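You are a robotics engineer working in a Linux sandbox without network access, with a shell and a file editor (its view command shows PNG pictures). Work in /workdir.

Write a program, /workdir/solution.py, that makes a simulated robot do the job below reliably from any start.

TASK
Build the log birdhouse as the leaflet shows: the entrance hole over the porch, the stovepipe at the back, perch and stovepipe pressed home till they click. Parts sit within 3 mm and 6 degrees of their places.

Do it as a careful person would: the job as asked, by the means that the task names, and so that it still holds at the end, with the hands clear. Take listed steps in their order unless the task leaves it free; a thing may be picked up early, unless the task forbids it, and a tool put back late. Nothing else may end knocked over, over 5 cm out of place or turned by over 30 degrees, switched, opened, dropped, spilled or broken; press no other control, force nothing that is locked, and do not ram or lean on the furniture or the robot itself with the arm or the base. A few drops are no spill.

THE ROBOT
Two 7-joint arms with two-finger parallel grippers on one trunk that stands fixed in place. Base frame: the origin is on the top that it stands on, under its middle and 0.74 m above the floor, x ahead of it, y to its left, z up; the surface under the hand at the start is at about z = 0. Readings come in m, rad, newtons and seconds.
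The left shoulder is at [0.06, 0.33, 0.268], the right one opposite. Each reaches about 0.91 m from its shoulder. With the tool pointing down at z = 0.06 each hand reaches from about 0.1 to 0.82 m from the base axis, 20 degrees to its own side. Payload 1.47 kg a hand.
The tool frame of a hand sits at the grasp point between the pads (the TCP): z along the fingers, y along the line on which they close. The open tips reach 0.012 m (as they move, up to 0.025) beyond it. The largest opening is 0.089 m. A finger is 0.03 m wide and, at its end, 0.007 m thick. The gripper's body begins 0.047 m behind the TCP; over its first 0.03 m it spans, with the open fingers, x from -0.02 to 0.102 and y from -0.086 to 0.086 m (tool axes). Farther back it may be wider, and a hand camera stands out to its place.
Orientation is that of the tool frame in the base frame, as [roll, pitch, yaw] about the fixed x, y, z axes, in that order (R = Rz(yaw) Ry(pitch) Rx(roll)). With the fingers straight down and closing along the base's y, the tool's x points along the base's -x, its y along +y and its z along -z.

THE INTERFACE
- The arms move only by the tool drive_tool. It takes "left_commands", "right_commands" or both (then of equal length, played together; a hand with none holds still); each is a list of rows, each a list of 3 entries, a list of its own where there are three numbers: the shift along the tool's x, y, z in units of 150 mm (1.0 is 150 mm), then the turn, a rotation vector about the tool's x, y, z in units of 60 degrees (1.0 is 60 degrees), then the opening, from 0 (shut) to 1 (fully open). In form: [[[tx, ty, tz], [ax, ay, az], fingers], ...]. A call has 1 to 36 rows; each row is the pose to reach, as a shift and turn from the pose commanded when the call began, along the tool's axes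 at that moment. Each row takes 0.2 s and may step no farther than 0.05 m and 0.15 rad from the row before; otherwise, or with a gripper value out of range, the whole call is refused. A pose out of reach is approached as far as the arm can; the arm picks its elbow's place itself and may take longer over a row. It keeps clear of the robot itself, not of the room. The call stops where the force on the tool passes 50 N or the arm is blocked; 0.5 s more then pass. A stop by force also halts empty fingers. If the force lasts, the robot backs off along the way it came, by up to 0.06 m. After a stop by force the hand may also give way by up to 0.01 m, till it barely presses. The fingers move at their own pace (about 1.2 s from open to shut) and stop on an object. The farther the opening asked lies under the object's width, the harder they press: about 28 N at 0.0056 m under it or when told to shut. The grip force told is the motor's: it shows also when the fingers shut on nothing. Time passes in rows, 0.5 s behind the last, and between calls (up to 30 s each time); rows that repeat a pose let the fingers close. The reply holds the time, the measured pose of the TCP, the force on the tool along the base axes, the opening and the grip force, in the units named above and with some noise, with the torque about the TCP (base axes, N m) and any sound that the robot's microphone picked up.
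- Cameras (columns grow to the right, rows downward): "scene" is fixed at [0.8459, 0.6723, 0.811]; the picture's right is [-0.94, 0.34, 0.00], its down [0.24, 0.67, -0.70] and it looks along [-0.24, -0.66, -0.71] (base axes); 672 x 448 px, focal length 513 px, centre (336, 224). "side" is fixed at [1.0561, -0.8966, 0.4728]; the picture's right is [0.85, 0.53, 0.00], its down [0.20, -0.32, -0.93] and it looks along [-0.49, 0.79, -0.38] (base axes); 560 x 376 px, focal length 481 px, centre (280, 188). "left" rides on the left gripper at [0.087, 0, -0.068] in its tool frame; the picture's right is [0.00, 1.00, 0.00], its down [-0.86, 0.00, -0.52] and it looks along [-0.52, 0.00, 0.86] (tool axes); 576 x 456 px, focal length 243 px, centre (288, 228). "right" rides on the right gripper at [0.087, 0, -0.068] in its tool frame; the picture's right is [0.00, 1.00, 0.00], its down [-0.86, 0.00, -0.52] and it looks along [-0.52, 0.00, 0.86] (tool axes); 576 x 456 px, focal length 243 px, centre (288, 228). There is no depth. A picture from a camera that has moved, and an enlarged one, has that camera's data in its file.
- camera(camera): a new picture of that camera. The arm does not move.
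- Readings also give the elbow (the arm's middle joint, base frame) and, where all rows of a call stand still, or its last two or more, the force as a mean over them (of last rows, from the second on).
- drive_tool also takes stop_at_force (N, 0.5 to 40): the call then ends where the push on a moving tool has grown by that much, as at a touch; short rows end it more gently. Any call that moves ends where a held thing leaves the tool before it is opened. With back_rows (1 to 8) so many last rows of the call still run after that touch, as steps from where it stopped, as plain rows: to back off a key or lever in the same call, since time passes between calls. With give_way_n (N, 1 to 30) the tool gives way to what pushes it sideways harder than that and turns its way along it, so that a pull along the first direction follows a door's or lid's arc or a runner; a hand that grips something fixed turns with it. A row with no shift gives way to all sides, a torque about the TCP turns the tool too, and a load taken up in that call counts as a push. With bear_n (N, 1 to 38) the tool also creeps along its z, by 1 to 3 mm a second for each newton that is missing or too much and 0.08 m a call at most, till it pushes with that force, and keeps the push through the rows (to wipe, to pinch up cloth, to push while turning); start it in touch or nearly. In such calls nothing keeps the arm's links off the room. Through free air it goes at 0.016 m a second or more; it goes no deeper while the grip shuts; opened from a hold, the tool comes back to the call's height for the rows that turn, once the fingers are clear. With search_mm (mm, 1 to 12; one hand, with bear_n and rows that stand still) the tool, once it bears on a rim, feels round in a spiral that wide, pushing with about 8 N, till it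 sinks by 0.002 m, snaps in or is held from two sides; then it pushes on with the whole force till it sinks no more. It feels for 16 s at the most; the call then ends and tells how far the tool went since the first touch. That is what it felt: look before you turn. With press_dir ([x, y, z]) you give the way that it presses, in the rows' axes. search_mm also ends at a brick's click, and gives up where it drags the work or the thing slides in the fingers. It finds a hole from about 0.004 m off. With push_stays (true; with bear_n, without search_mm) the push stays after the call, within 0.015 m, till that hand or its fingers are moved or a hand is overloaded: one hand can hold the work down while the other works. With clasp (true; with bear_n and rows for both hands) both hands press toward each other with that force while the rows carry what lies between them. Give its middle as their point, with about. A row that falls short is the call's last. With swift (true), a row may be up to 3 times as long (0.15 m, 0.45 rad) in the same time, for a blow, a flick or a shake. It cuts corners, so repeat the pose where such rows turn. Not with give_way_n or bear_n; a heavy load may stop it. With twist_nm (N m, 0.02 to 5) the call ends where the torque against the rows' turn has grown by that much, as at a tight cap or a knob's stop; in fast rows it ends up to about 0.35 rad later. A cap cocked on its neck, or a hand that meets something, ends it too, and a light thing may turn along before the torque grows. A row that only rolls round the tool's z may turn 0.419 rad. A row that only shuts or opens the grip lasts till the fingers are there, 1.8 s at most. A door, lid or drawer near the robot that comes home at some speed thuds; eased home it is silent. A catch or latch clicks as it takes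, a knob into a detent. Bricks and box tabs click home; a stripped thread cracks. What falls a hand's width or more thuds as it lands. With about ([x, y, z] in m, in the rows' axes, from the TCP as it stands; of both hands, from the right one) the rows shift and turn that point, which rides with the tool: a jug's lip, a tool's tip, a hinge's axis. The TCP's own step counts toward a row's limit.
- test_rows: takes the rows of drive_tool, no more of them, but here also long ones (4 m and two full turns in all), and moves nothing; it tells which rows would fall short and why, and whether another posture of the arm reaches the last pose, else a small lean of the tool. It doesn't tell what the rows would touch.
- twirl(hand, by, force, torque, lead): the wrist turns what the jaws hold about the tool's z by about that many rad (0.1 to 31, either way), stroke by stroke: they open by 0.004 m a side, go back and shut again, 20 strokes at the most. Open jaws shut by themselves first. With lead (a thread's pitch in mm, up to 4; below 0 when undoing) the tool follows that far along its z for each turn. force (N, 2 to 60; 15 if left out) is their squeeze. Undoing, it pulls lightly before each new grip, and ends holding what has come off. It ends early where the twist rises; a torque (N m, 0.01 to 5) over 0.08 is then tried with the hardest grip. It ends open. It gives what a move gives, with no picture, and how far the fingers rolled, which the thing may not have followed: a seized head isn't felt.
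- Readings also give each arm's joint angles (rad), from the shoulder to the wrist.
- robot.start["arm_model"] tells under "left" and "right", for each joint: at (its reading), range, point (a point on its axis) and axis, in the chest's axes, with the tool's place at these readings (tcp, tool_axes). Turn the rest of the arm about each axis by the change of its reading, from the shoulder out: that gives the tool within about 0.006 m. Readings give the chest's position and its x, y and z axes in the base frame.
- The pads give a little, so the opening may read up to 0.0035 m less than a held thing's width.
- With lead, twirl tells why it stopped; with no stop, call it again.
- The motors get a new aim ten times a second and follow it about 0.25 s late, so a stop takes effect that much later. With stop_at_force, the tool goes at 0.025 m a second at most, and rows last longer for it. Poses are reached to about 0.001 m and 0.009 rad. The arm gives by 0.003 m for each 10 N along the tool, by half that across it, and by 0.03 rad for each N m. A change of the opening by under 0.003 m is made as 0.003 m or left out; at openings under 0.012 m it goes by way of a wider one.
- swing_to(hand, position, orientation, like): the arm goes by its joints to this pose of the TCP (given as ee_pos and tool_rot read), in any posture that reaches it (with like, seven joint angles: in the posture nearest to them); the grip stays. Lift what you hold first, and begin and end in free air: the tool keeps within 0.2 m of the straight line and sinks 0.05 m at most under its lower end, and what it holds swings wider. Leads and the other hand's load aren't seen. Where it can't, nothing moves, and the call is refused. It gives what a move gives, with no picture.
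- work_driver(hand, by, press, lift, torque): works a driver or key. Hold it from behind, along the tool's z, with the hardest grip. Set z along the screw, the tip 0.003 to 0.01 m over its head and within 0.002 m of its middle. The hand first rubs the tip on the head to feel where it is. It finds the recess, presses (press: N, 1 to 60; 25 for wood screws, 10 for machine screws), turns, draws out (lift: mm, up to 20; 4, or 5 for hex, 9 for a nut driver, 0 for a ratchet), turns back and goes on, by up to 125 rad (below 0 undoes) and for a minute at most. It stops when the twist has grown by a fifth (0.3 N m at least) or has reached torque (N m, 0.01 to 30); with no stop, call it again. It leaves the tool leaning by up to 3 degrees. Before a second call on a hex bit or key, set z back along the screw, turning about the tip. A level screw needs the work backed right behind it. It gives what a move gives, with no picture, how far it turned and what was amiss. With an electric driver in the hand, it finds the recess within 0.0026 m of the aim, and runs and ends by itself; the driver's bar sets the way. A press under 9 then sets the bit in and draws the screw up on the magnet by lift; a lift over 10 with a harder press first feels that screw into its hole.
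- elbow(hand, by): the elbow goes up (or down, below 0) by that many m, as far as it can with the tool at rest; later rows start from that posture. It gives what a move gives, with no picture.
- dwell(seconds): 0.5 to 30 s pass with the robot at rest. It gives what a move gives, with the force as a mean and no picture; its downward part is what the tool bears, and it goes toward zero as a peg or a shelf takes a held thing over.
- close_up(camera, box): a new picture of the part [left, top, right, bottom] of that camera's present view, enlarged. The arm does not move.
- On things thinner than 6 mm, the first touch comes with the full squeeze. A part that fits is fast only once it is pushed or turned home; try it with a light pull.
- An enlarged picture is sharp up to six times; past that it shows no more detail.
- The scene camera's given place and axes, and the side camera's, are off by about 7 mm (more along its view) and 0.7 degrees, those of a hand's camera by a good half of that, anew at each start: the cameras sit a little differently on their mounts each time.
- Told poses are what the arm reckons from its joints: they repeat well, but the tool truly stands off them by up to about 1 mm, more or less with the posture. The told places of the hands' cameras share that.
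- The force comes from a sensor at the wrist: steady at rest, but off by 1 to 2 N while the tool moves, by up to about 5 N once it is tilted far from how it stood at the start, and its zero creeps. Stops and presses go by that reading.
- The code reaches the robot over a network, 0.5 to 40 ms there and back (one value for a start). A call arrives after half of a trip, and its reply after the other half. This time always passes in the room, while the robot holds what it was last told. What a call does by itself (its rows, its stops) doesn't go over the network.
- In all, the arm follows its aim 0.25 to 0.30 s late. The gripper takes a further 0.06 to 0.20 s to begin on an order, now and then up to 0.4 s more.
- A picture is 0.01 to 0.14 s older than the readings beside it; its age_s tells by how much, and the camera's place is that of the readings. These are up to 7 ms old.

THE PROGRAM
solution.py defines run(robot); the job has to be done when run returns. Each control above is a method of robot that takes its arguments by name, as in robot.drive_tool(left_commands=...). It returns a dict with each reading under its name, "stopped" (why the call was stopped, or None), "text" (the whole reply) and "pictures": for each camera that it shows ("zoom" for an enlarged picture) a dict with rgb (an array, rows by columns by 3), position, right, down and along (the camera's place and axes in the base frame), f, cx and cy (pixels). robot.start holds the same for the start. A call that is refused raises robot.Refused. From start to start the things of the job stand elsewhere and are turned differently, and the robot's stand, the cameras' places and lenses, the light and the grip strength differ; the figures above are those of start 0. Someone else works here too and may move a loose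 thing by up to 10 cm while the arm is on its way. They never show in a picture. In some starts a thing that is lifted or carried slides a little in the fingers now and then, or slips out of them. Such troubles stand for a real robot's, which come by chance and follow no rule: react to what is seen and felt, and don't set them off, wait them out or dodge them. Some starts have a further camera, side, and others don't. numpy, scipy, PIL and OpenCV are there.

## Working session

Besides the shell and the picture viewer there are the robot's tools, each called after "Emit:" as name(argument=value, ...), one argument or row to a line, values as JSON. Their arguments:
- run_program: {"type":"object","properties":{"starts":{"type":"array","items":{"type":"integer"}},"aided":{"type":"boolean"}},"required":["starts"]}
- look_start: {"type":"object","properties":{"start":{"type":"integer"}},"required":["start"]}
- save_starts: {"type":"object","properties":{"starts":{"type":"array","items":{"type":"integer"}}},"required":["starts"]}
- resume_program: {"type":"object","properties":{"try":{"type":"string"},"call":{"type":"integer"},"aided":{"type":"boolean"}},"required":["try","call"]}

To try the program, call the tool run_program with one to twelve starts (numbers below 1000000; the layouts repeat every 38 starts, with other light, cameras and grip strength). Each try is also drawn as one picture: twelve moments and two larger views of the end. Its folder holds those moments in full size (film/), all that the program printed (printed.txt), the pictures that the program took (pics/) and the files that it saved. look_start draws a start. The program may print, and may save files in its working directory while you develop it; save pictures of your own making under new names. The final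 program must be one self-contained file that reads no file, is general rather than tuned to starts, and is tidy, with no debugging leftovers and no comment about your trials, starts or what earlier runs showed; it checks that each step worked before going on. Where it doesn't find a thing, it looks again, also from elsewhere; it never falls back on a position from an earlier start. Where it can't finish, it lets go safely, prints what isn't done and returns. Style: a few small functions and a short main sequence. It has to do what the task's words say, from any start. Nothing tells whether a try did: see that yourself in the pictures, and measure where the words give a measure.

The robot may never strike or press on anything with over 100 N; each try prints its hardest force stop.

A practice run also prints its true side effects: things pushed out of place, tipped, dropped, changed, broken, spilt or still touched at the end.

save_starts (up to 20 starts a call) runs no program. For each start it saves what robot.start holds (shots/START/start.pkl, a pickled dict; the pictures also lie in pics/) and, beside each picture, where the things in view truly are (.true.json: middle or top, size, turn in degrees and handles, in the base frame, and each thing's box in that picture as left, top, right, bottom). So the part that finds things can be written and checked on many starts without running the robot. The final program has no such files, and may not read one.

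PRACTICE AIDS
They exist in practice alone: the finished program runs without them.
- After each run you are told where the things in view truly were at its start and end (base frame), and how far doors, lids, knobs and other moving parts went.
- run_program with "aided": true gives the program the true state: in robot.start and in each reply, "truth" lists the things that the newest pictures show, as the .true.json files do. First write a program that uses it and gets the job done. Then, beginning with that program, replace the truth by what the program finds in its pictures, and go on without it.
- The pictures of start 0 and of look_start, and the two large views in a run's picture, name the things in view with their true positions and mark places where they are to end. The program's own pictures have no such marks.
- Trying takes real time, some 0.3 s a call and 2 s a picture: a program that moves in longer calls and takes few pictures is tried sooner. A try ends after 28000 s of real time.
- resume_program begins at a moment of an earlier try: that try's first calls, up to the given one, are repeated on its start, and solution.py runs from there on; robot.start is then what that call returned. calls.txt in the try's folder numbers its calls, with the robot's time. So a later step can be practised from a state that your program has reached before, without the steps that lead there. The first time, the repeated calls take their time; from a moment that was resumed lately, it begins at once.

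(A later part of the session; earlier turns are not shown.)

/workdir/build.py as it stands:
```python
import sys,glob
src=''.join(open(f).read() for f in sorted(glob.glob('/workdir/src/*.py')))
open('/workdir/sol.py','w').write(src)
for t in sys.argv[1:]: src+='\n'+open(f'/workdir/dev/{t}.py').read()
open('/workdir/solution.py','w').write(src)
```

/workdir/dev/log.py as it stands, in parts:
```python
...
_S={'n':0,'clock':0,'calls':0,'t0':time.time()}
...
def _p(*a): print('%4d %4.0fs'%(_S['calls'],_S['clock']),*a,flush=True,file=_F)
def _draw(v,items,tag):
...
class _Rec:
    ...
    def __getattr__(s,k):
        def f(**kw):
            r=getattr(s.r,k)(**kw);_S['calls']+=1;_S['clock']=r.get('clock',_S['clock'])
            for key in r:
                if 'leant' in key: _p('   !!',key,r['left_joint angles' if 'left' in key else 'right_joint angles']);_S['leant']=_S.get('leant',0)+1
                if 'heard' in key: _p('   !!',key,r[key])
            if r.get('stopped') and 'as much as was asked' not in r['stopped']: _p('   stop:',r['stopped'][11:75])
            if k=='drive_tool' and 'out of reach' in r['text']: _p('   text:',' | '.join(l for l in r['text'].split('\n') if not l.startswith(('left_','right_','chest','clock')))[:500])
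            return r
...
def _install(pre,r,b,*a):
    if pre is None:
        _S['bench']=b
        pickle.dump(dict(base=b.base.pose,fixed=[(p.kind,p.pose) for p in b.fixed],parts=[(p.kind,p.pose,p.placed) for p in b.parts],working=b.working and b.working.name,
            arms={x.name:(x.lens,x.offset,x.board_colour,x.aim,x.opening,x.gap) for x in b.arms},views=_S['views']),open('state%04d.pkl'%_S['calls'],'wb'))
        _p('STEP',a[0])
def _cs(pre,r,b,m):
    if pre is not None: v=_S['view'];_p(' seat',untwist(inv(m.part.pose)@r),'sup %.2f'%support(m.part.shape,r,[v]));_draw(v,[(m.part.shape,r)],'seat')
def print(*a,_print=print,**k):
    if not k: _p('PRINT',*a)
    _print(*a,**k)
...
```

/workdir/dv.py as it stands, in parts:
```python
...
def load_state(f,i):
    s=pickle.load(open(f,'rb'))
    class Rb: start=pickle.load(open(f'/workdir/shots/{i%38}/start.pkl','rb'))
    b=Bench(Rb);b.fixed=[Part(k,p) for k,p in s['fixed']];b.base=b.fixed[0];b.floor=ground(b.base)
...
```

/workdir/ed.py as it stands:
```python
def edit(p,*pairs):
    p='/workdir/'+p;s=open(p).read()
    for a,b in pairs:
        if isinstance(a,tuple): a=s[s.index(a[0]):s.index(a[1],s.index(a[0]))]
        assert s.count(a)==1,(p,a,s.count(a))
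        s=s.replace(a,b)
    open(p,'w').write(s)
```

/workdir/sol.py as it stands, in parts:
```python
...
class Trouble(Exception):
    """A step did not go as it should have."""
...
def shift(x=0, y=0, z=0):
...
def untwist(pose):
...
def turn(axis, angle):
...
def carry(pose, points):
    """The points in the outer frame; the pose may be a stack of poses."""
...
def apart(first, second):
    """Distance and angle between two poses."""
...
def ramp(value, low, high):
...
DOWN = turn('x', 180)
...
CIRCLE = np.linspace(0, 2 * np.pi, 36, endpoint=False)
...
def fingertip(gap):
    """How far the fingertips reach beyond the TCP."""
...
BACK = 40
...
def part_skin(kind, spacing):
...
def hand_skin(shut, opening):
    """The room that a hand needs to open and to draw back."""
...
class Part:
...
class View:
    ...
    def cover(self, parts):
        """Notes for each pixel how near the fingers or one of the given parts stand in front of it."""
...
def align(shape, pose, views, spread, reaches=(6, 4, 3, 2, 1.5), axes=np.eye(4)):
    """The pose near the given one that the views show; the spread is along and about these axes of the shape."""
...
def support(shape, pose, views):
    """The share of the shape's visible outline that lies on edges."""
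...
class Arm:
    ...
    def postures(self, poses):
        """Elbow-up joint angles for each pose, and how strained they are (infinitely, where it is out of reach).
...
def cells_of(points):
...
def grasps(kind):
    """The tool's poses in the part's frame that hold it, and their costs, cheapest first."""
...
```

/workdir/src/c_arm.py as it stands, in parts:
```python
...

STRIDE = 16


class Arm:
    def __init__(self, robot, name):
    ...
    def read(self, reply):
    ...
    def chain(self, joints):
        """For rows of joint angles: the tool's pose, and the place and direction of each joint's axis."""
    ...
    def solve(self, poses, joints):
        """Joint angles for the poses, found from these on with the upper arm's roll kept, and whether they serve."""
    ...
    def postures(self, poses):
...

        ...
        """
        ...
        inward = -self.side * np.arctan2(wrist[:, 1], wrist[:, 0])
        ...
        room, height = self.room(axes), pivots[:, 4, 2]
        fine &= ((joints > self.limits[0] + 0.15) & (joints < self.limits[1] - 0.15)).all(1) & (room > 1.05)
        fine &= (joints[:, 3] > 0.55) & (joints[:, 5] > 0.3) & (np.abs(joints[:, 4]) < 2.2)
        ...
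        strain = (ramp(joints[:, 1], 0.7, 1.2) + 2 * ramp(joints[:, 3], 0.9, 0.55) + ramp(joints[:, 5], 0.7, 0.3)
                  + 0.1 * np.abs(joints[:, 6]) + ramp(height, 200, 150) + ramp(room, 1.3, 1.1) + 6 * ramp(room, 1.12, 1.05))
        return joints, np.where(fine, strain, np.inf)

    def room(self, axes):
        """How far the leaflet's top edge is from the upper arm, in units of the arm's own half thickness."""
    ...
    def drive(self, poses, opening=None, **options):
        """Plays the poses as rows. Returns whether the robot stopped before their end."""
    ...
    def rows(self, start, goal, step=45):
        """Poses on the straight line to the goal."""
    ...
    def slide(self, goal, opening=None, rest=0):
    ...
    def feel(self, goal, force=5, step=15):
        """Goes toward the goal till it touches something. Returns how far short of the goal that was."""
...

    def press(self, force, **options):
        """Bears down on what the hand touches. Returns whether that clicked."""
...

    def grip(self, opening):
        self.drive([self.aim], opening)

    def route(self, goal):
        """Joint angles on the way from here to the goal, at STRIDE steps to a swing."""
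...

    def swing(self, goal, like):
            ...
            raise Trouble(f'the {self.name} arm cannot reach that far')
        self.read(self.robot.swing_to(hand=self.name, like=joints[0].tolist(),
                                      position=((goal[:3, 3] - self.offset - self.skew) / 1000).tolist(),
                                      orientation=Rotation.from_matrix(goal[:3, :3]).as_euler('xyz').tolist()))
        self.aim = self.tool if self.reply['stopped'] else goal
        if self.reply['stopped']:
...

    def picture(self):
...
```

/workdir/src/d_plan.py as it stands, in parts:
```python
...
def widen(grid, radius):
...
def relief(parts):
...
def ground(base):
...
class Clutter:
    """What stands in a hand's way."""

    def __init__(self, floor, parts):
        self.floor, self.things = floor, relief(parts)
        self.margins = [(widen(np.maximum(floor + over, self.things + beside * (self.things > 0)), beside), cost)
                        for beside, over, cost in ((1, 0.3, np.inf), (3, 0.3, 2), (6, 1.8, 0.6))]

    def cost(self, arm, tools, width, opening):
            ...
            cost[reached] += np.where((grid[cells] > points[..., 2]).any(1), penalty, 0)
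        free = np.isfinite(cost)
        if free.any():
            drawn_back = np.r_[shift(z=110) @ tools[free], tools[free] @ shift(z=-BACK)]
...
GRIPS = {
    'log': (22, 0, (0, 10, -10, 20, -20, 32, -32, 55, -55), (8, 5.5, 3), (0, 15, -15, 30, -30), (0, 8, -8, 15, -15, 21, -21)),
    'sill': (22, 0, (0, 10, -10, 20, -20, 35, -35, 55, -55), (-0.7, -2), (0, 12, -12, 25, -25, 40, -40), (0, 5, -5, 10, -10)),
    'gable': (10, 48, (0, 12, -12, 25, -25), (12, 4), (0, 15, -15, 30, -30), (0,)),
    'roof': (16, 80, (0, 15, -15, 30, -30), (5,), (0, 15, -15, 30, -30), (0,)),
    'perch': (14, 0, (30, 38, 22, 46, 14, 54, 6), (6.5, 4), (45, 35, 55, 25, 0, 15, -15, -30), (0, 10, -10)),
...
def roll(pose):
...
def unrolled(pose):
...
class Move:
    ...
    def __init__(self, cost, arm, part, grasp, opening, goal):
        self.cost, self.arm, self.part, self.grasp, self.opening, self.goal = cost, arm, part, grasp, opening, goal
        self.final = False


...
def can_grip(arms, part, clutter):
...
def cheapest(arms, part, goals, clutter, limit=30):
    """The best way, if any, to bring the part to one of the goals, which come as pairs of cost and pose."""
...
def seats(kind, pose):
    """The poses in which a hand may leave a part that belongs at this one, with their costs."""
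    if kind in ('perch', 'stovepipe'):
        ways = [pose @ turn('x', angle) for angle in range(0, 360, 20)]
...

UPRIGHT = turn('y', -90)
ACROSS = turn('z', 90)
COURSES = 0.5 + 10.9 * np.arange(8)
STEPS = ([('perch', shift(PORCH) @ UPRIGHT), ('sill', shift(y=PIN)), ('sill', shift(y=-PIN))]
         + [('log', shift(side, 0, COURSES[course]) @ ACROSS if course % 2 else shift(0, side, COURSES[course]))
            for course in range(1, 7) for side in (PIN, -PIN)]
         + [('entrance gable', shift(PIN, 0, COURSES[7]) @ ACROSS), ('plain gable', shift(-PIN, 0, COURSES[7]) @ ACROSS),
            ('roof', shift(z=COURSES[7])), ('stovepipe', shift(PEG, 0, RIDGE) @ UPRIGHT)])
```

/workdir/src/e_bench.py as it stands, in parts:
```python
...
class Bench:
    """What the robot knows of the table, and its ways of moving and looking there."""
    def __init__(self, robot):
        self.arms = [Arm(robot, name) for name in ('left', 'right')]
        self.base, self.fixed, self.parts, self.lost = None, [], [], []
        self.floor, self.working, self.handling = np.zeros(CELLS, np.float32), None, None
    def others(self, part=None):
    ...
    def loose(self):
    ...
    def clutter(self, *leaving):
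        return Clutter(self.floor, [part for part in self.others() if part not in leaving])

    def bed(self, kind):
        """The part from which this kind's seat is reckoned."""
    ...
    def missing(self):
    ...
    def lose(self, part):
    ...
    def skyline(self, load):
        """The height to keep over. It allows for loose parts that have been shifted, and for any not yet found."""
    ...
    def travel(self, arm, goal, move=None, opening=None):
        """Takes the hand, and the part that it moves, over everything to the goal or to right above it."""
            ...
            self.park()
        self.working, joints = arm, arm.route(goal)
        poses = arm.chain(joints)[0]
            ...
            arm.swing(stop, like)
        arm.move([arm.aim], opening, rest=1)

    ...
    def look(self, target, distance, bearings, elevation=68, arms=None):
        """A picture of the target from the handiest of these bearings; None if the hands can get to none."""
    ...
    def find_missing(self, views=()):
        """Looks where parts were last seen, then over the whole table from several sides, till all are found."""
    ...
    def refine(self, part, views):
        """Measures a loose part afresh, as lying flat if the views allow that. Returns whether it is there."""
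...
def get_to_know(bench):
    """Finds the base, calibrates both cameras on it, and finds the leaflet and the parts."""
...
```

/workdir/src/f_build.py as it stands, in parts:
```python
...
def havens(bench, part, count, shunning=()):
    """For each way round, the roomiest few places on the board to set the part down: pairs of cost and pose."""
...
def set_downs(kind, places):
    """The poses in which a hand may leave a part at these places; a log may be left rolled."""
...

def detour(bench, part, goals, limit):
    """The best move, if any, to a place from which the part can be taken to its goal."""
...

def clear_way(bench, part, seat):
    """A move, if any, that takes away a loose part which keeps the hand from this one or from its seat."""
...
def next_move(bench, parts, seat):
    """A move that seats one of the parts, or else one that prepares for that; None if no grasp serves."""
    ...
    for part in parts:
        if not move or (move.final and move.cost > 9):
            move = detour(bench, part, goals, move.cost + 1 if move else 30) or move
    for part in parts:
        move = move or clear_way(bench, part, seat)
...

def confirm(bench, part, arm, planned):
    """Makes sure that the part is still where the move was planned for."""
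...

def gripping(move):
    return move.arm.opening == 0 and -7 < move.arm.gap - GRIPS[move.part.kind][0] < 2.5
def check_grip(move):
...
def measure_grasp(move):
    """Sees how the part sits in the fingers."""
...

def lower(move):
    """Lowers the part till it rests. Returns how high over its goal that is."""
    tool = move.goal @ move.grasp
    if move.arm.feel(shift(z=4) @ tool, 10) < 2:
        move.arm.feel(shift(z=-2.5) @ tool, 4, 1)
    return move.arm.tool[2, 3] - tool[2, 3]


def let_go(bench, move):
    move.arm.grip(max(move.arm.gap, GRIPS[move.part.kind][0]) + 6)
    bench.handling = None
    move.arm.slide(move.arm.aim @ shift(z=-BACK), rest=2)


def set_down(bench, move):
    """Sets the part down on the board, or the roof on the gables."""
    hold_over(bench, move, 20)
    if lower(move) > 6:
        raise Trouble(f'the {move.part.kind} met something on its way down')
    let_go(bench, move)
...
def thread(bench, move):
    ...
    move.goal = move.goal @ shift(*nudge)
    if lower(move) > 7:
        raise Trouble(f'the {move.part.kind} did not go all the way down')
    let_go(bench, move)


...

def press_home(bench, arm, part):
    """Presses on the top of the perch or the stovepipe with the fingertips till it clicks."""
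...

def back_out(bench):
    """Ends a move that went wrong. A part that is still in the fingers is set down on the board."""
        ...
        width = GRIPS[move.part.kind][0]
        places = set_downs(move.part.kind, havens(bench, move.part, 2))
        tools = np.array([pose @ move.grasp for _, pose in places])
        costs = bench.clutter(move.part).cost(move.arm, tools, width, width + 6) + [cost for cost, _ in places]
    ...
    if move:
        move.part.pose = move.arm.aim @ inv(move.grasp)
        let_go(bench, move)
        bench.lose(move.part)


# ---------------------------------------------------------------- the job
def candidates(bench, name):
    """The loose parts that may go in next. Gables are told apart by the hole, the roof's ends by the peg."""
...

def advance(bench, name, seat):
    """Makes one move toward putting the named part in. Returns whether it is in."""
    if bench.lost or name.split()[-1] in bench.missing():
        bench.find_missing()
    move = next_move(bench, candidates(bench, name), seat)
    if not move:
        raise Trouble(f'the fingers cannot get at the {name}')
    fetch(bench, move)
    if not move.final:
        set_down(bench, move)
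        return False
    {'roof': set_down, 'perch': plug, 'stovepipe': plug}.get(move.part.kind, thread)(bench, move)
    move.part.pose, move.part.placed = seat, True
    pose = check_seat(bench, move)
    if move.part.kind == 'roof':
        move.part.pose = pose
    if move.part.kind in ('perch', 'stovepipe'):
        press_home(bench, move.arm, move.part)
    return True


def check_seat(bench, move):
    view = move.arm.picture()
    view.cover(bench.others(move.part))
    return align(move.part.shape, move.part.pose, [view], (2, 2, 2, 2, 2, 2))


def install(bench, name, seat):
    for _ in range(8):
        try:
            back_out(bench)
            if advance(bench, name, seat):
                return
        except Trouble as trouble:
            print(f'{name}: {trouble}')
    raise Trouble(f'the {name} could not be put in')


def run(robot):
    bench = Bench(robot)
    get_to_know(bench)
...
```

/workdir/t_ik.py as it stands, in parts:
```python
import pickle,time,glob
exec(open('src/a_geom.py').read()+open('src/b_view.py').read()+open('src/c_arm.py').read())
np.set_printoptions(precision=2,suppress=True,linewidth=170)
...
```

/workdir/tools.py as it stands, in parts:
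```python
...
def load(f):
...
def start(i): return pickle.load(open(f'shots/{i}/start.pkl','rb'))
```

View /tmp/m.png

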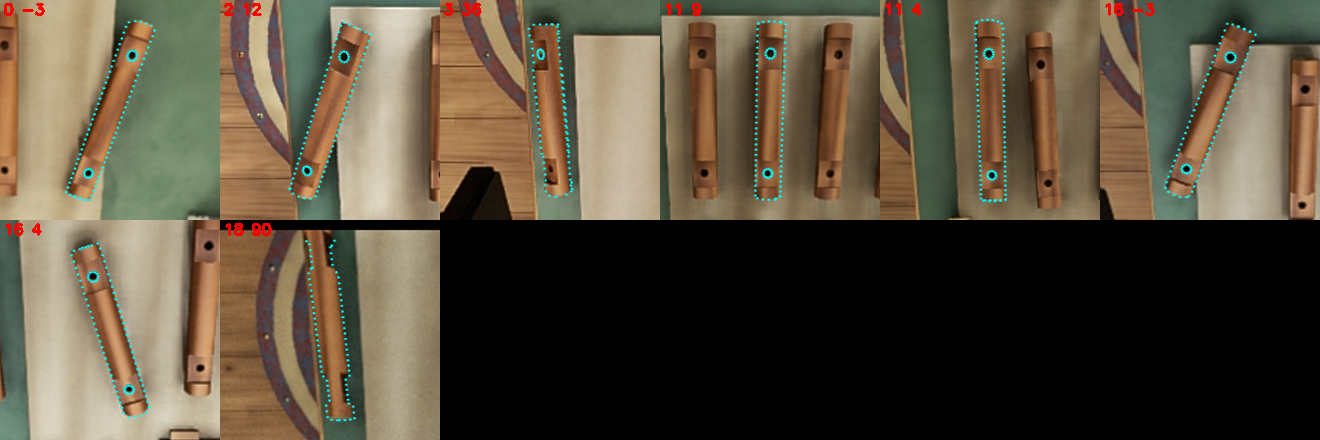

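```bash
cd /workdir && python3 - <<'E'
from ed import edit
edit('src/c_arm.py',
(('    def press(self','    def grip('),'''    def press(self, force, radius=0):
        """Bears down on what the hand touches, circling if a radius is given."""
        circle = [shift(radius * np.cos(angle), radius * np.sin(angle)) @ self.aim for angle in CIRCLE[::4]]
        self.drive(circle + [self.aim] * 2, bear_n=force, press_dir=(-self.aim[2, :3]).tolist())
        self.aim = self.tool

'''),
('''        self.read(self.robot.swing_to(hand=self.name, like=joints[0].tolist(),
                                      position=((goal[:3, 3] - self.offset - self.skew) / 1000).tolist(),
                                      orientation=Rotation.from_matrix(goal[:3, :3]).as_euler('xyz').tolist()))
''','''        self.read(self.robot.swing_to(hand=self.name, like=joints[0].tolist(),
                                      position=((goal[:3, 3] - self.offset - self.skew) / 1000).tolist(),
                                      orientation=Rotation.from_matrix(goal[:3, :3]).as_euler('xyz').tolist()))
'''))
edit('src/d_plan.py',
('''    def __init__(self, floor, parts):
        self.floor, self.things = floor, relief(parts)
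        self.margins = [(widen(np.maximum(floor + over, self.things + beside * (self.things > 0)), beside), cost)
''','''    def __init__(self, floor, parts, failed):
        things, self.failed = relief(parts), failed
        self.margins = [(widen(np.maximum(floor + over, things + beside * (things > 0)), beside), cost)
'''),
('"""What stands in a hand\'s way."""','"""What stands in a hand\'s way, and the poses of the tool in which a move has failed."""'),
('''        free = np.isfinite(cost)
        if free.any():''','''        for pose in self.failed:
            cost += 3 * ((norm(tools[:, :3, 3] - pose[:3, 3], axis=1) < 15) & (tools[:, :3, 2] @ pose[:3, 2] > 0.99))
        free = np.isfinite(cost)
        if free.any():'''),
('''        self.final = False
''','''        self.final, self.origin = False, part.pose
'''))
edit('src/e_bench.py',
("self.base, self.fixed, self.parts, self.lost = None, [], [], []","self.base, self.fixed, self.parts, self.lost, self.failed = None, [], [], [], []"),
("if part not in leaving])","if part not in leaving], self.failed)"))
edit('src/f_build.py',
(('def detour(','def clear_way'),'''def detour(bench, part, goals, direct):
    """The best move, if any, to a place from which the part's goal is easier to reach than by the direct move."""
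    clutter, places, limit = bench.clutter(part), [], direct.cost - 2.5 if direct else 14
    if not can_grip(bench.arms, part, clutter):
        return None
    for cost, pose in havens(bench, part, 3):
        onward = cheapest(bench.arms, Part(part.kind, pose), goals, clutter, min([limit] + [c + 2 - cost for c, _ in places]))
        if onward:
            places.append((cost + onward.cost, pose))
    places.sort(key=lambda place: place[0])
    if not places:
        return None
    return cheapest(bench.arms, part, set_downs(part.kind, places[:4]), clutter, direct.cost + places[0][0] if direct else 40)


'''),
('''        if not move or (move.final and move.cost > 9):
            move = detour(bench, part, goals, move.cost + 1 if move else 30) or move
''','''        if not move or (move.final and move.part is part and move.cost > 7):
            move = detour(bench, part, goals, move) or move
'''),
(('def confirm(','def gripping'),'''def confirm(bench, move):
    """Makes sure that the part is still where the move was planned for, and corrects for small errors."""
    part, before = move.part, move.part.pose
    if not bench.refine(part, [move.arm.picture()]):
        bench.lose(part)
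    distance, angle = apart(move.origin, part.pose)
    if bench.lost or distance > 4 or angle > 8:
        raise Trouble(f'the {part.kind} is not where it was')
    if part.kind == 'log':
        move.grasp = turn('x', roll(before) - roll(part.pose)) @ move.grasp


def fetch(bench, move):
    """Grips the part and lifts it a little. A sill is widest at the bottom, so the fingertips feel for the board."""
    arm, part = move.arm, move.part
    bench.travel(arm, part.pose @ move.grasp @ shift(z=-BACK), opening=move.opening)
    for _ in range(2):
        confirm(bench, move)
        tool = part.pose @ move.grasp
        if apart(arm.aim, tool @ shift(z=-BACK))[0] < 1.5:
            break
        arm.slide(tool @ shift(z=-BACK), rest=2)
    deeper, bench.handling = 3 * (part.kind == 'sill'), move
    if arm.feel(tool @ shift(z=-4), 6) > 1 or arm.feel(tool @ shift(z=deeper), 4, 1) > 2 + deeper:
        raise Trouble(f'the fingers met something beside the {part.kind}')
    arm.grip(0)
    check_grip(move)
    arm.move(arm.rows(arm.aim, shift(z=12) @ tool, 4), rest=2)
    measure_grasp(move)


'''),
(('def lower(','def set_down(b'),'''def lower(move):
    """Lowers the part till it rests. Returns how high over its goal that is."""
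    tool = move.goal @ move.grasp
    if move.arm.feel(shift(z=7) @ tool, 8) < 2:
        move.arm.feel(shift(z=-2.5) @ tool, 4, 1)
    return clearance(move)


def clearance(move):
    return move.arm.tool[2, 3] - (move.goal @ move.grasp)[2, 3]


def let_go(bench, move):
    arm, bench.handling = move.arm, None
    arm.grip(max(arm.gap, GRIPS[move.part.kind][0]) + 6)
    arm.drive(arm.rows(arm.aim, arm.aim @ shift(z=-BACK)) + [arm.aim @ shift(z=-BACK)] * 2)


'''),
('''    if lower(move) > 7:
        raise Trouble(f'the {move.part.kind} did not go all the way down')
    let_go(bench, move)
''','''    lower(move)
    for radius in (1.2, 1.8, 2.4):
        if clearance(move) > 1.3:
            move.arm.press(5 + move.arm.force[2].clip(-3, 3), radius)
    if clearance(move) > 2:
        raise Trouble(f'the {move.part.kind} did not go all the way down')
    let_go(bench, move)
'''),
(('def press_home','def back_out'),'''def press_home(bench, part):
    """Presses on the top of the perch or the stovepipe with the fingertips till it clicks."""
    arm, top = bench.working, carry(part.pose, part_skin(part.kind, 9))[:, 2].max() + fingertip(0)
    tools = np.array([shift(*part.pose[:2, 3], top) @ turn('z', yaw) @ DOWN for yaw in range(0, 360, 30)])
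    tool = tools[bench.clutter(part).cost(arm, tools, 2, 4).argmin()]
    bench.travel(arm, shift(z=20) @ tool, opening=0)
    arm.slide(shift(z=12) @ tool, rest=2)
    if arm.feel(shift(z=-4) @ tool, 4, 1) > 0:
        for force in (12, 20, 28, 38):
            if not arm.clicked:
                arm.press(force)
    arm.slide(shift(z=BACK) @ tool, rest=2)
    if not arm.clicked:
        raise Trouble(f'the {part.kind} did not click')


'''),
('''        places = set_downs(move.part.kind, havens(bench, move.part, 2))
''','''        places = [(4, move.origin)] + set_downs(move.part.kind, havens(bench, move.part, 2))
'''),
('''        move.part.pose = move.arm.aim @ inv(move.grasp)
        let_go(bench, move)
        bench.lose(move.part)
''','''        move.part.pose = move.arm.aim @ inv(move.grasp)
        bench.failed.append(move.origin @ move.grasp)
        bench.lose(move.part)
        let_go(bench, move)
'''))
s=open('src/f_build.py').read()
s=s[:s.index('def advance(')]+'''def advance(bench, name, seat):
    """Makes one move toward putting the named part in. Returns the part once it is in."""
    if bench.lost or name.split()[-1] in bench.missing():
        bench.find_missing()
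    move = next_move(bench, candidates(bench, name), seat)
    if not move:
        raise Trouble(f'the fingers cannot get at the {name}')
    fetch(bench, move)
    if not move.final:
        return set_down(bench, move)
    {'roof': set_down, 'perch': plug, 'stovepipe': plug}.get(move.part.kind, thread)(bench, move)
    move.part.pose, move.part.placed = seat, True
    return move.part


def check_seat(bench, part):
    """Looks whether the part is in its place, first from where the hand is."""
    views = [bench.working.picture()]
    for bearing in (None, 0, 90):
        if bearing is not None:
            views.append(bench.look(part.pose[:3, 3] + (0, 0, 25), 230, [bearing + k for k in (20, -20, 160, 200)], 58))
        views = [view for view in views if view]
        for view in views:
            view.cover(bench.others(part))
        pose = align(part.shape, part.pose, views, (1.5, 1.5, 1.5, 1.5, 1.5, 1.5))
        distance, angle = apart(pose, part.pose)
        if support(part.shape, pose, views) > 0.6 and distance < 3 and angle < 5:
            return pose
    part.pose, part.placed = pose, False
    if support(part.shape, pose, views) < 0.6:
        bench.lose(part)
    raise Trouble(f'the {part.kind} is not in its place')


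def install(bench, name, seat):
    """Puts the named part in, in as many moves and attempts as it takes."""
    part = None
    for _ in range(14):
        try:
            back_out(bench)
            part = part if part and part.placed else advance(bench, name, bench.bed(name).pose @ seat)
            if part:
                pose = check_seat(bench, part)
                if part.kind in ('perch', 'stovepipe'):
                    press_home(bench, part)
                if part.kind == 'roof':
                    part.pose = pose
                return
        except (Trouble, bench.refusal) as trouble:
            print(f'{name}: {trouble}')
    raise Trouble(f'the {name} could not be put in')


def withdraw(bench):
    """Sets down what a hand still holds, and takes the hands clear."""
    for step in (back_out, Bench.park):
        try:
            step(bench)
        except (Trouble, bench.refusal) as trouble:
            print(trouble)


def run(robot):
    bench, steps = Bench(robot), list(STEPS)
    try:
        get_to_know(bench)
        while steps:
            install(bench, *steps[0])
            steps.pop(0)
    except (Trouble, robot.Refused) as trouble:
        print(f'Stopped: {trouble}. Not put in: {", ".join(name for name, _ in steps)}.')
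    withdraw(bench)
'''
open('src/f_build.py','w').write(s)
edit('src/e_bench.py',("        self.arms = [Arm(robot, name) for name in ('left', 'right')]","        self.arms, self.refusal = [Arm(robot, name) for name in ('left', 'right')], robot.Refused"))
edit('dv.py',("    class Rb: start=pickle.load(open(f'/workdir/shots/{i%38}/start.pkl','rb'))","    class Rb: start=pickle.load(open(f'/workdir/shots/{i%38}/start.pkl','rb'));Refused=KeyError"))
edit('dev/log.py',
(('def _cs(','def print('),'''def _cs(pre,r,b,part):
    if pre is None: return (part.pose,)
    v=_S['view']
    if isinstance(r,Trouble): r=part.pose
    _p(' seat',untwist(inv(pre[0])@r),'sup %.2f'%support(part.shape,r,[v]));_draw(v,[(part.shape,r)],'seat')
'''),
("            if r.get('stopped') and","""            if k in('swing_to','drive_tool') and 'bench' in _S and _S['bench'].working:
                a=_S['bench'].working;q=np.array(r[a.name+'_joint angles']);rm=a.room(a.chain(q[None])[2])[0]
                if rm<1.08: _p('   room %.2f'%rm,q.tolist())
                if k=='swing_to' and np.abs(q-kw['like']).max()>.5: _p('   unlike',q.tolist(),np.round(kw['like'],2).tolist())
            if r.get('stopped') and"""),
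("            r=getattr(s.r,k)(**kw);","            _S['calls']+=1;r=getattr(s.r,k)(**kw);_S['calls']-=1;"),
("        _p('STEP',a[0])","        _p('STEP',a[0]);_S['views']=_S['views'][-40:]"))
E
python3 build.py log; cat > t_p.py <<'E'
from dv import *
S='runs/019_start2/state0061.pkl'
for i in map(int,sys.argv[1:]):
    b=load_state(S,2);F=pickle.load(open('v/found%d.pkl'%i,'rb'));b.fixed=[Part(*x) for x in F[:2]];b.base=b.fixed[0];b.floor=ground(b.base)
    for a in b.arms: a.leaflet_top=carry(b.fixed[1].pose,b.fixed[1].shape[0][0][2:4])
    b.parts=[Part(*x[:2]) for x in F[2:]];out=[];t0=time.time()
    for p in b.parts:
        if p.kind=='log': p.pose=unrolled(p.pose)@turn('x',roll(p.pose))
    for name,seat in STEPS:
        kind=name.split()[-1];seat=b.bed(name).pose@seat
        for k in range(5):
            ps=[p for p in b.loose() if p.kind==kind]
            m=next_move(b,ps,seat) if ps else None
            if not m:
                out.append('!!'+kind)
                if ps: ps[0].pose,ps[0].placed=seat,True
                break
            tl=[np.degrees(np.arccos(-(T@m.grasp)[2,2].clip(-1,1))) for T in(m.part.pose,m.goal)]
            out.append(('' if m.final else '>')+m.part.kind[:2]+m.arm.name[0].upper()+'%.0f'%m.cost+('(%.0f/%.0f)'%tuple(tl) if m.cost>6 or kind in('perch','stovepipe') else ''))
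            m.part.pose=seat if m.final else m.goal;m.part.placed=m.final
            if m.final: break
    print(i,'%.0fs'%(time.time()-t0),' '.join(out),flush=True)
E
(python3 t_p.py 0 2 3 4 7 > /tmp/a.txt 2>&1 &  python3 t_p.py 8 9 11 15 16 18 > /tmp/b.txt 2>&1; wait); cat /tmp/a.txt /tmp/b.txt
```

```text
Still running in the background as job /tmp/bash_jobs.1000/c6f6025fac69 (pid 5657).
```

```bash
cat /tmp/a.txt /tmp/b.txt
```

```text
0 49s peR3(22/65) >gaL2 >gaL2 >siR23(42/41) siL1 !!sill loR3 loR1 loR1 loR1 loR2 loR1 loR2 loR1 loR1 loR1 loR1 loR2 gaL0 gaL0 roL0 !!stovepipe
2 136s peL4(12/75) siR5 !!sill loR3 loR2 loR1 loR1 loR2 loR1 loR1 loR1 loR1 loR2 loR2 !!log gaL0 gaL0 roL0 stL8(28/55)
3 132s peL2(33/55) siR6 !!sill loR3 loL1 loL1 loR1 loR2 loR2 loR1 loR1 loR1 loR2 >loR8(8/36) loR1 !!log gaL0 gaL0 roL0 stL7(8/90)
4 199s peL3(43/45) siR3 >siL8(13/12) siL1 loR3 loR2 loR1 loR1 loR2 loR1 loR1 loR1 loR1 loR1 loR3 !!log gaL0 gaL0 roL0 >stL9(17/18) stL7(29/55)
8 106s peL4(23/65) siL2 siL5 loR3 loL1 loL1 loR1 loR3 loR1 loR1 loR1 loR1 loR1 loR1 !!log gaL0 gaL0 roL0 stL8(9/90)
9 124s peL5(24/65) siR4 >siR11(39/40) siL1 loR3 loR2 loR1 loR1 loR2 loR1 loR1 loR1 loR1 loR1 loR1 loR2 gaL0 gaL0 roL0 stL9(29/55)
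11 221s peL2(32/55) siR5 siR7(1/5) loL3 loR1 loR1 loR1 loR2 loR1 loR1 loR1 loR1 loR1 loR2 !!log gaL0 gaL0 roL1 >stL10(17/18) stL7(29/55)
15 159s peL5(33/55) siR5 !!sill loR3 loR1 loR1 loR1 loR2 loR2 loR1 loR1 loR1 loR1 loL4 !!log gaL0 gaL0 roL0 stL7(47/35)
```

```bash
cd /workdir && cat /tmp/a.txt /tmp/b.txt | tail -n +5 | cut -c1-200 | grep -v "^8 \|^9 \|^11 \|^15 "; cat > t_h.py <<'E'
from dv import *
S='runs/019_start2/state0061.pkl'
def best(b,p):
    for a in b.arms:
        G=grasps(p.kind)[1]
        if p.kind=='log': G=turn('x',-roll(p.pose))@G
        T=p.pose@G;top=a.leaflet_top;a.leaflet_top=top+(0,0,-2000);j,s=a.postures(T);ok=np.isfinite(b.clutter(p).cost(a,T,22,27));a.leaflet_top=top
        r=a.room(a.chain(j)[2]);k=np.argmax(r*ok)
        print('   ',a.name,'reach',np.isfinite(s).sum(),'free',ok.sum(),'best room %.2f'%(r*ok).max(),j[k] if ok.any() else '','tilt %.0f'%np.degrees(np.arccos(-T[k,2,2])))
for i in (0,2,3,4,8,11,15,18):
    b=load_state(S,2);F=pickle.load(open('v/found%d.pkl'%i,'rb'));b.fixed=[Part(*x) for x in F[:2]];b.base=b.fixed[0];b.floor=ground(b.base)
    for a in b.arms: a.leaflet_top=carry(b.fixed[1].pose,b.fixed[1].shape[0][0][2:4])
    b.parts=[Part(*x[:2]) for x in F[2:]];print(i,a.leaflet_top[:,:2].ravel().round())
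    for p in b.parts:
        if p.kind=='log': p.pose=unrolled(p.pose)@turn('x',roll(p.pose))
        if p.kind in('log','sill') and p.pose[0,3]>660 and not can_grip(b.arms,p,b.clutter(p)):
            print(' ',p.kind,p.pose[:3,3].round(),round(np.degrees(np.arctan2(p.pose[1,0],p.pose[0,0]))));best(b,p)
E
python3 t_h.py
```

```text
0 [ 141. -158.  151.  262.]
2 [ 551. -490.  552. -490.]
  sill [688. -51.   9.] 90
    left reach 580 free 0 best room 0.00  tilt 21
    right reach 630 free 0 best room 0.00  tilt 21
3 [ 452. -412.  452. -413.]
  sill [687.  51.  10.] 90
    left reach 582 free 0 best room 0.00  tilt 23
    right reach 561 free 0 best room 0.00  tilt 23
4 [ 443. -490.  444. -490.]
8 [ 375. -436.  376. -436.]
11 [ 389. -490.  390. -490.]
15 [ 659. -441.  659. -441.]
  sill [685.  -0.  11.] 90
    left reach 565 free 0 best room 0.00  tilt 24
    right reach 554 free 0 best room 0.00  tilt 24
18 [ 509. -526.  510. -526.]
```

```bash
cd /workdir && kill -- -$(cat /tmp/bash_jobs.1000/c6f6025fac69/pid) 2>/dev/null; python3 - <<'E'
from ed import edit
edit('src/c_arm.py',
(('    def route(self','        self.aim = self.tool if self.reply'),'''    def route(self, goal, points, skyline):
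        """Poses and joint angles from which to swing on to the goal, lifted so that the points clear the skyline."""
        end = self.postures(goal[None])[0][0]
        fewest = int(max(norm(goal[:2, 3] - self.aim[:2, 3]) / 330, np.abs(end - self.joints)[:6].max() / 1.5)) + 1
        for stride in (16, 8, 4, 2):
            joints = np.linspace(self.joints, end, 16 * fewest + 1)
            poses, steps = self.chain(joints)[0], np.arange(len(joints))
            poses[0], poses[-1] = self.aim, goal
            swept, stops = carry(poses, points), poses[::stride]
            lack = (skyline[cells_of(swept)] - swept[..., 2]).max(1)
            needed = np.interp(steps, steps[::stride], stops[:, 2, 3]) + lack
            stops[:, 2, 3] = np.maximum(stops[:, 2, 3], maximum_filter1d(needed, 2 * stride + 1)[::stride])
            joints, reached = self.solve(stops, joints[::stride])
            if reached[1:].all() and (joints[:, 3] > 0.5).all():
                return stops, joints
        raise Trouble(f'the {self.name} arm cannot reach that far')

    def swing(self, goal, like):
        """Goes to the goal by the joints, into a posture like the given one."""
        self.read(self.robot.swing_to(hand=self.name, like=like.tolist(),
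                                      position=((goal[:3, 3] - self.offset - self.skew) / 1000).tolist(),
                                      orientation=Rotation.from_matrix(goal[:3, :3]).as_euler('xyz').tolist()))
'''),
('STRIDE = 16\n\n\n',''))
edit('src/e_bench.py',
(('        self.working, joints = arm','        arm.move([arm.aim], opening'),'''        self.working, points = arm, hand_skin(10, 88 if arm.gap > 40 else 40)
        if move:
            points = np.r_[points, carry(inv(move.grasp), part_skin(move.part.kind, 5))]
        stops, joints = arm.route(goal, points, self.skyline(move and move.part))
        if stops[0, 2, 3] > arm.aim[2, 3] + 1:
            arm.slide(stops[0])
        for stop, like in zip(stops[1:], joints[1:]):
            arm.swing(stop, like)
'''))
E
python3 build.py log; sed -i 's/^    b=load_state(S,2);F=pickle.*$/    b=load_state(sorted(glob.glob("runs\/*_start%d\/state*.pkl"%i),key=lambda f:(-int(f[5:8]),f))[0],i)/; /a.leaflet_top=carry/d; s/^    b.parts=\[Part(\*x\[:2\]) for x in F\[2:\]\];/    /' t_p.py; cat t_p.py | head -8; (timeout 500 python3 t_p.py 2 15 > /tmp/a.txt 2>&1 &  timeout 500 python3 t_p.py 4 9 > /tmp/b.txt 2>&1; wait); cat /tmp/a.txt /tmp/b.txt
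```

```text
from dv import *
S='runs/019_start2/state0061.pkl'
for i in map(int,sys.argv[1:]):
    b=load_state(sorted(glob.glob("runs/*_start%d/state*.pkl"%i),key=lambda f:(-int(f[5:8]),f))[0],i)
    out=[];t0=time.time()
    for p in b.parts:
        if p.kind=='log': p.pose=unrolled(p.pose)@turn('x',roll(p.pose))
    for name,seat in STEPS:
2 149s peL4(12/75) siR5 >siL7(0/0) siL1 loR3 loR1 loR1 loR1 loR2 loR1 loR1 loR1 loR1 loR2 loR1 loR5 gaL0 gaL0 roL0 stL8(29/55)
15 30s peR6(32/55) siR3 siR5 loR3 loL3 loR1 loR1 loR2 loR1 loR1 loR1 loR1 loR2 loR1 loR1 gaL0 gaL0 roL0 stL7(38/45)
4 145s peL1(32/55) siL5 >siL8(13/12) siL1 loR3 loR2 loR1 loR1 loR2 loR2 loR1 loR1 loR1 loR1 loR1 !!log gaL0 gaL0 roL0 stL7(29/55)
9 137s peL6(24/65) siR5 >siR11(38/40) siL1 loR3 loR1 loR1 loR1 loR2 loR1 loR1 loR1 loR1 loR1 loR1 loR1 gaL0 gaL0 roL0 stL7(29/55)
```

```bash
cd /workdir && cat > t_h.py <<'E'
from dv import *
i=4;b=load_state(sorted(glob.glob("runs/019_start%d/state*.pkl"%i))[0],i)
p=max((p for p in b.parts if p.kind=='log'),key=lambda p:p.pose[0,3]);print(p.pose[:3,3],roll(p.pose));a=b.arms[1]
C,G=grasps('log');T=p.pose@turn('x',-roll(p.pose))@G
top=a.leaflet_top;a.leaflet_top=top+(0,0,-2000);j,s=a.postures(T);ok=np.isfinite(b.clutter(p).cost(a,T,22,27));a.leaflet_top=top
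print(np.isfinite(s).sum(),ok.sum());T,j,C,G=T[ok],j[ok],C[ok],G[ok]
r=a.room(a.chain(j)[2]);k=r.argmax();print('rule',r[k],j[k],C[k],T[k,:3,2])
for q3 in (-1.5,-1.2,-.9,-.6,-.3,0,.3,.6,1,1.4):
    jj=j.copy();jj[:,0]+=(jj[:,2]-q3)*.7;jj[:,2]=q3;jj,f=a.solve(T,jj);r=a.room(a.chain(jj)[2])*f;k=r.argmax();print(q3,'%.2f'%r[k],jj[k],'%.1f'%C[k],T[k,:3,2])
E
python3 t_h.py
```

```text
[ 741.56 -489.6    10.68] -0.000516657757145822
1070 616
rule 1.0139664315239902 [ 0.38  0.88 -0.57  1.66  0.4   0.36  1.36] 5.55 [ 0.34 -0.27 -0.9 ]
-1.5 1.79 [ 0.89  1.69 -1.5   1.53  1.4   0.92  1.16] 7.1 [ 0.3  -0.51 -0.81]
-1.2 0.86 [-0.09  1.45 -1.2   0.7   1.68  1.69 -2.34] 3.2 [ 0.13  0.5  -0.86]
-0.9 0.90 [ 0.52  1.05 -0.9   1.56  1.25  0.73  0.73] 4.9 [ 0.36 -0.01 -0.93]
-0.6 1.01 [ 0.4   0.89 -0.6   1.65  0.45  0.37  1.33] 5.6 [ 0.34 -0.27 -0.9 ]
-0.3 0.97 [ 0.18  0.83 -0.3   1.59 -0.68  0.52  2.27] 7.1 [ 0.3  -0.51 -0.81]
0 0.92 [-0.05  0.81  0.    1.56 -0.97  0.64  2.42] 7.1 [ 0.3  -0.51 -0.81]
0.3 0.92 [-0.65  1.07  0.3   1.12  0.45  0.97  0.73] 7.1 [ 0.32  0.49 -0.81]
0.6 0.97 [-0.82  1.14  0.6   1.14  0.11  0.92  0.88] 7.1 [ 0.32  0.49 -0.81]
1 1.15 [-1.04  1.22  1.    1.36 -0.75  0.77  1.46] 5.6 [ 0.35  0.25 -0.9 ]
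1.4 1.26 [-1.15  1.52  1.4   1.31 -1.25  1.02  1.62] 5.6 [ 0.35  0.25 -0.9 ]
```

```bash
cd /workdir && python3 - <<'E'
from ed import edit
edit('src/c_arm.py',("(room > 1.05)","(room > 0.97)"),
("ramp(height, 200, 150) + ramp(room, 1.3, 1.1) + 6 * ramp(room, 1.12, 1.05))","ramp(height, 200, 150)\n                  + np.interp(room, (0.97, 1.05, 1.12, 1.3), (16, 7, 1, 0)))"))
edit('src/f_build.py',("move.part is part and move.cost > 7)","move.part is part and move.cost > 7 + 3 * (part.kind in PLUGS))"),
("if part.kind in ('perch', 'stovepipe'):","if part.kind in PLUGS:"))
edit('src/d_plan.py',("    if kind in ('perch', 'stovepipe'):","    if kind in PLUGS:"),("UPRIGHT = turn('y', -90)\n","PLUGS = ('perch', 'stovepipe')\nUPRIGHT = turn('y', -90)\n"))
E
python3 build.py log; cat > lg.sh <<'E'
#!/bin/bash
# brief view of a try's log
for d in "$@"; do echo "== $d"; grep -v "^ *File\|^    [ a-z~^]*[a-z~^]\|Traceback" $d/log.txt | grep "DETOUR\|PRINT\|LOSE\|!!\|stop\|text\|FOUND; missing \['\|room\|unlike\|press\|rim\|Error" | cut -c1-170 | uniq -f2 | head -${N:-30}; done
E
chmod +x lg.sh
```

```text
(no output)
```

Emit:
run_program(
  starts=[15,2,4,3],
)

```text
start 15: the program ran to its end; ended at 1103 s after 758 calls; force stops 0; side effects: none; picture: runs/022_start15/film.png
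truly, at the start (base frame, m): split sill log middle [0.686, 0.0, 0.014], turned 90.0 degrees; split sill log middle [0.634, 0.0, 0.014], turned 90.0 degrees; notched log middle [0.67, -0.2, 0.02], turned 90.0 degrees; notched log middle [0.67, -0.37, 0.02], turned 90.0 degrees; notched log middle [0.616, -0.2, 0.02], turned 90.0 degrees; notched log middle [0.617, -0.397, 0.02], turned 80.0 degrees; notched log middle [0.562, -0.2, 0.02], turned 90.0 degrees; notched log middle [0.562, -0.37, 0.02], turned 90.0 degrees; notched log middle [0.508, -0.2, 0.02], turned 90.0 degrees; notched log middle [0.508, -0.37, 0.02], turned 90.0 degrees; notched log middle [0.454, -0.2, 0.02], turned 90.0 degrees; notched log middle [0.454, -0.37, 0.02], turned 90.0 degrees; notched log middle [0.349, -0.111, 0.011], turned -90.0 degrees; notched log middle [0.4, -0.37, 0.02], turned 90.0 degrees; entrance gable middle [0.465, 0.135, 0.049], turned 180.0 degrees; plain gable middle [0.465, 0.195, 0.049], turned 180.0 degrees
truly, at the end (base frame, m): split sill log middle [0.465, 0.047, 0.026], turned 0.0 degrees; split sill log middle [0.465, -0.049, 0.026], turned 0.0 degrees; notched log middle [0.417, 0.0, 0.054], turned 90.0 degrees; notched log middle [0.466, 0.048, 0.086], turned -180.0 degrees; notched log middle [0.513, 0.0, 0.054], turned 90.0 degrees; notched log middle [0.466, -0.048, 0.086], turned -180.0 degrees; notched log middle [0.465, -0.048, 0.043], turned 0.0 degrees; notched log middle [0.513, 0.0, 0.075], turned -90.0 degrees; notched log middle [0.514, -0.001, 0.032], turned -90.0 degrees; notched log middle [0.465, -0.048, 0.065], turned -180.0 degrees; notched log middle [0.466, 0.048, 0.043], turned 0.0 degrees; notched log middle [0.465, 0.048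, 0.065], turned -180.0 degrees; notched log middle [0.417, 0.0, 0.032], turned -90.0 degrees; notched log middle [0.418, -0.001, 0.075], turned -90.0 degrees; entrance gable middle [0.513, -0.001, 0.126], turned 90.0 degrees; plain gable middle [0.418, -0.001, 0.126], turned 90.0 degrees
sill: the sill did not go all the way down
stovepipe: the stovepipe did not click
stovepipe: the stovepipe is not in its place
stovepipe: the stovepipe is not in its place
END real 2044 leant 0

start 2: the program ran to its end; ended at 1267 s after 919 calls; force stops 0; side effects: none; picture: runs/022_start2/film.png
truly, at the start (base frame, m): split sill log middle [0.686, -0.05, 0.014], turned 90.0 degrees; split sill log middle [0.634, -0.05, 0.014], turned 90.0 degrees; notched log middle [0.67, -0.25, 0.02], turned 90.0 degrees; notched log middle [0.708, -0.417, 0.019], turned -113.0 degrees; notched log middle [0.616, -0.25, 0.02], turned 90.0 degrees; notched log middle [0.616, -0.42, 0.02], turned 90.0 degrees; notched log middle [0.562, -0.25, 0.02], turned 90.0 degrees; notched log middle [0.562, -0.42, 0.02], turned 90.0 degrees; notched log middle [0.508, -0.25, 0.02], turned 90.0 degrees; notched log middle [0.51, -0.445, 0.02], turned -80.0 degrees; notched log middle [0.454, -0.25, 0.02], turned 90.0 degrees; notched log middle [0.451, -0.436, 0.02], turned 92.0 degrees; notched log middle [0.4, -0.25, 0.02], turned 90.0 degrees; notched log middle [0.382, -0.442, 0.02], turned -106.0 degrees; entrance gable middle [0.438, 0.071, 0.049], turned 14.0 degrees; plain gable middle [0.385, 0.168, 0.049], turned -17.0 degrees
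truly, at the end (base frame, m): split sill log middle [0.465, -0.097, 0.026], turned 0.0 degrees; split sill log middle [0.466, -0.001, 0.026], turned 0.0 degrees; notched log middle [0.418, -0.049, 0.054], turned -89.0 degrees; notched log middle [0.465, -0.097, 0.086], turned 0.0 degrees; notched log middle [0.514, -0.049, 0.054], turned -90.0 degrees; notched log middle [0.514, -0.05, 0.075], turned -90.0 degrees; notched log middle [0.465, -0.097, 0.043], turned 0.0 degrees; notched log middle [0.466, -0.001, 0.065], turned -179.0 degrees; notched log middle [0.514, -0.049, 0.032], turned -89.0 degrees; notched log middle [0.466, -0.001, 0.086], turned 1.0 degrees; notched log middle [0.466, -0.001, 0.043], turned 0.0 degrees; notched log middle [0.465, -0.097, 0.065], turned -179.0 degrees; notched log middle [0.417, -0.049, 0.032], turned 90.0 degrees; notched log middle [0.418, -0.049, 0.075], turned -89.0 degrees; entrance gable middle [0.513, -0.05, 0.126], turned -90.0 degrees; plain gable middle [0.418, -0.05, 0.126], turned -90.0 degrees
log: the log did not go over the pins
entrance gable: the gable did not go over the pins
stovepipe: the stovepipe is not where it was
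stovepipe: the stovepipe did not click
stovepipe: the stovepipe is not in its place
stovepipe: the stovepipe is not in its place
END real 2118 leant 0

start 4: the program ran to its end; ended at 1007 s after 712 calls; force stops 0; side effects: none; picture: runs/022_start4/film.png
truly, at the start (base frame, m): split sill log middle [0.708, -0.012, 0.014], turned -67.0 degrees; split sill log middle [0.634, -0.05, 0.014], turned 90.0 degrees; notched log middle [0.67, -0.25, 0.02], turned 90.0 degrees; notched log middle [0.743, -0.491, 0.011], turned -92.0 degrees; notched log middle [0.616, -0.25, 0.02], turned 90.0 degrees; notched log middle [0.616, -0.42, 0.02], turned 90.0 degrees; notched log middle [0.562, -0.25, 0.02], turned 90.0 degrees; notched log middle [0.562, -0.42, 0.02], turned 90.0 degrees; notched log middle [0.508, -0.25, 0.02], turned 90.0 degrees; notched log middle [0.508, -0.42, 0.02], turned 90.0 degrees; notched log middle [0.45, -0.228, 0.02], turned -100.0 degrees; notched log middle [0.454, -0.42, 0.02], turned 90.0 degrees; notched log middle [0.4, -0.25, 0.02], turned 90.0 degrees; notched log middle [0.4, -0.42, 0.02], turned 90.0 degrees; entrance gable middle [0.637, 0.303, 0.049], turned 89.0 degrees; plain gable middle [0.417, 0.169, 0.049], turned 140.0 degrees
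truly, at the end (base frame, m): split sill log middle [0.465, -0.099, 0.026], turned 0.0 degrees; split sill log middle [0.466, -0.003, 0.026], turned -179.0 degrees; notched log middle [0.418, -0.051, 0.054], turned -90.0 degrees; notched log middle [0.466, -0.098, 0.086], turned 0.0 degrees; notched log middle [0.513, -0.051, 0.054], turned 90.0 degrees; notched log middle [0.465, -0.003, 0.086], turned 180.0 degrees; notched log middle [0.465, -0.099, 0.043], turned -1.0 degrees; notched log middle [0.514, -0.051, 0.075], turned -90.0 degrees; notched log middle [0.466, -0.003, 0.043], turned 0.0 degrees; notched log middle [0.466, -0.099, 0.065], turned 180.0 degrees; notched log middle [0.513, -0.051, 0.032], turned 90.0 degrees; notched log middle [0.466, -0.003, 0.065], turned -180.0 degrees; notched log middle [0.418, -0.052, 0.032], turned -91.0 degrees; notched log middle [0.418, -0.052, 0.075], turned -90.0 degrees; entrance gable middle [0.513, -0.05, 0.126], turned -90.0 degrees; plain gable middle [0.418, -0.051, 0.126], turned 90.0 degrees
perch: it found no way there; nothing moved
perch: it found no way there; nothing moved
perch: the left arm was stopped (stopped (left hand): the held thing left the tool; the commanded pose is now the measured one)
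log: the right arm was stopped (stopped (right hand): the held thing left the tool; the commanded pose is now the measured one)
log: the right arm was stopped (stopped (right hand): the held thing left the tool; the commanded pose is now the measured one)
END real 1706 leant 0

start 3: the program ran to its end; ended at 1477 s after 986 calls; force stops 0; side effects: none; picture: runs/022_start3/film.png
truly, at the start (base frame, m): split sill log middle [0.686, 0.05, 0.014], turned 90.0 degrees; split sill log middle [0.634, 0.05, 0.014], turned 90.0 degrees; notched log middle [0.67, -0.15, 0.02], turned 90.0 degrees; notched log middle [0.725, -0.337, 0.011], turned 92.0 degrees; notched log middle [0.616, -0.15, 0.02], turned 90.0 degrees; notched log middle [0.616, -0.32, 0.02], turned 90.0 degrees; notched log middle [0.562, -0.15, 0.02], turned 90.0 degrees; notched log middle [0.523, -0.424, 0.011], turned 0.0 degrees; notched log middle [0.508, -0.15, 0.02], turned 90.0 degrees; notched log middle [0.508, -0.32, 0.02], turned 90.0 degrees; notched log middle [0.454, -0.15, 0.02], turned 90.0 degrees; notched log middle [0.454, -0.32, 0.02], turned 90.0 degrees; notched log middle [0.4, -0.15, 0.02], turned 90.0 degrees; notched log middle [0.4, -0.32, 0.02], turned 90.0 degrees; entrance gable middle [0.465, 0.185, 0.049], turned -180.0 degrees; plain gable middle [0.481, 0.311, 0.049], turned 11.0 degrees
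truly, at the end (base frame, m): split sill log middle [0.466, 0.0, 0.026], turned 0.0 degrees; split sill log middle [0.466, 0.097, 0.026], turned 0.0 degrees; notched log middle [0.418, 0.048, 0.054], turned 90.0 degrees; notched log middle [0.467, 0.0, 0.086], turned -179.0 degrees; notched log middle [0.515, 0.049, 0.054], turned -90.0 degrees; notched log middle [0.514, 0.049, 0.075], turned -89.0 degrees; notched log middle [0.467, 0.001, 0.043], turned 0.0 degrees; notched log middle [0.466, 0.097, 0.086], turned 0.0 degrees; notched log middle [0.514, 0.049, 0.032], turned -90.0 degrees; notched log middle [0.466, 0.0, 0.065], turned -180.0 degrees; notched log middle [0.466, 0.097, 0.043], turned -180.0 degrees; notched log middle [0.466, 0.096, 0.065], turned -180.0 degrees; notched log middle [0.418, 0.049, 0.032], turned 91.0 degrees; notched log middle [0.418, 0.048, 0.075], turned 91.0 degrees; entrance gable middle [0.516, 0.049, 0.127], turned 90.0 degrees; plain gable middle [0.419, 0.048, 0.126], turned -90.0 degrees
sill: the sill has slipped too far in the fingers
log: the log is not where it was
entrance gable: the gable did not go over the pins
entrance gable: the gable is not where it was
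roof: the left arm was stopped (stopped (left hand): the held thing left the tool; the commanded pose is now the measured one)
stovepipe: the stovepipe is not in its place
stovepipe: the stovepipe did not click
stovepipe: the stovepipe did not click
stovepipe: the stovepipe did not click
stovepipe: the stovepipe did not click
stovepipe: the stovepipe did not click
stovepipe: the stovepipe did not click
stovepipe: the stovepipe did not click
stovepipe: the stovepipe did not click
stovepipe: the stovepipe did not click
stovepipe: the stovepipe did not click
stovepipe: the stovepipe did not click
stovepipe: the stovepipe is not in its place
Stopped: the stovepipe could not be put in. Not put in: stovepipe.
END real 4035 leant 0
```

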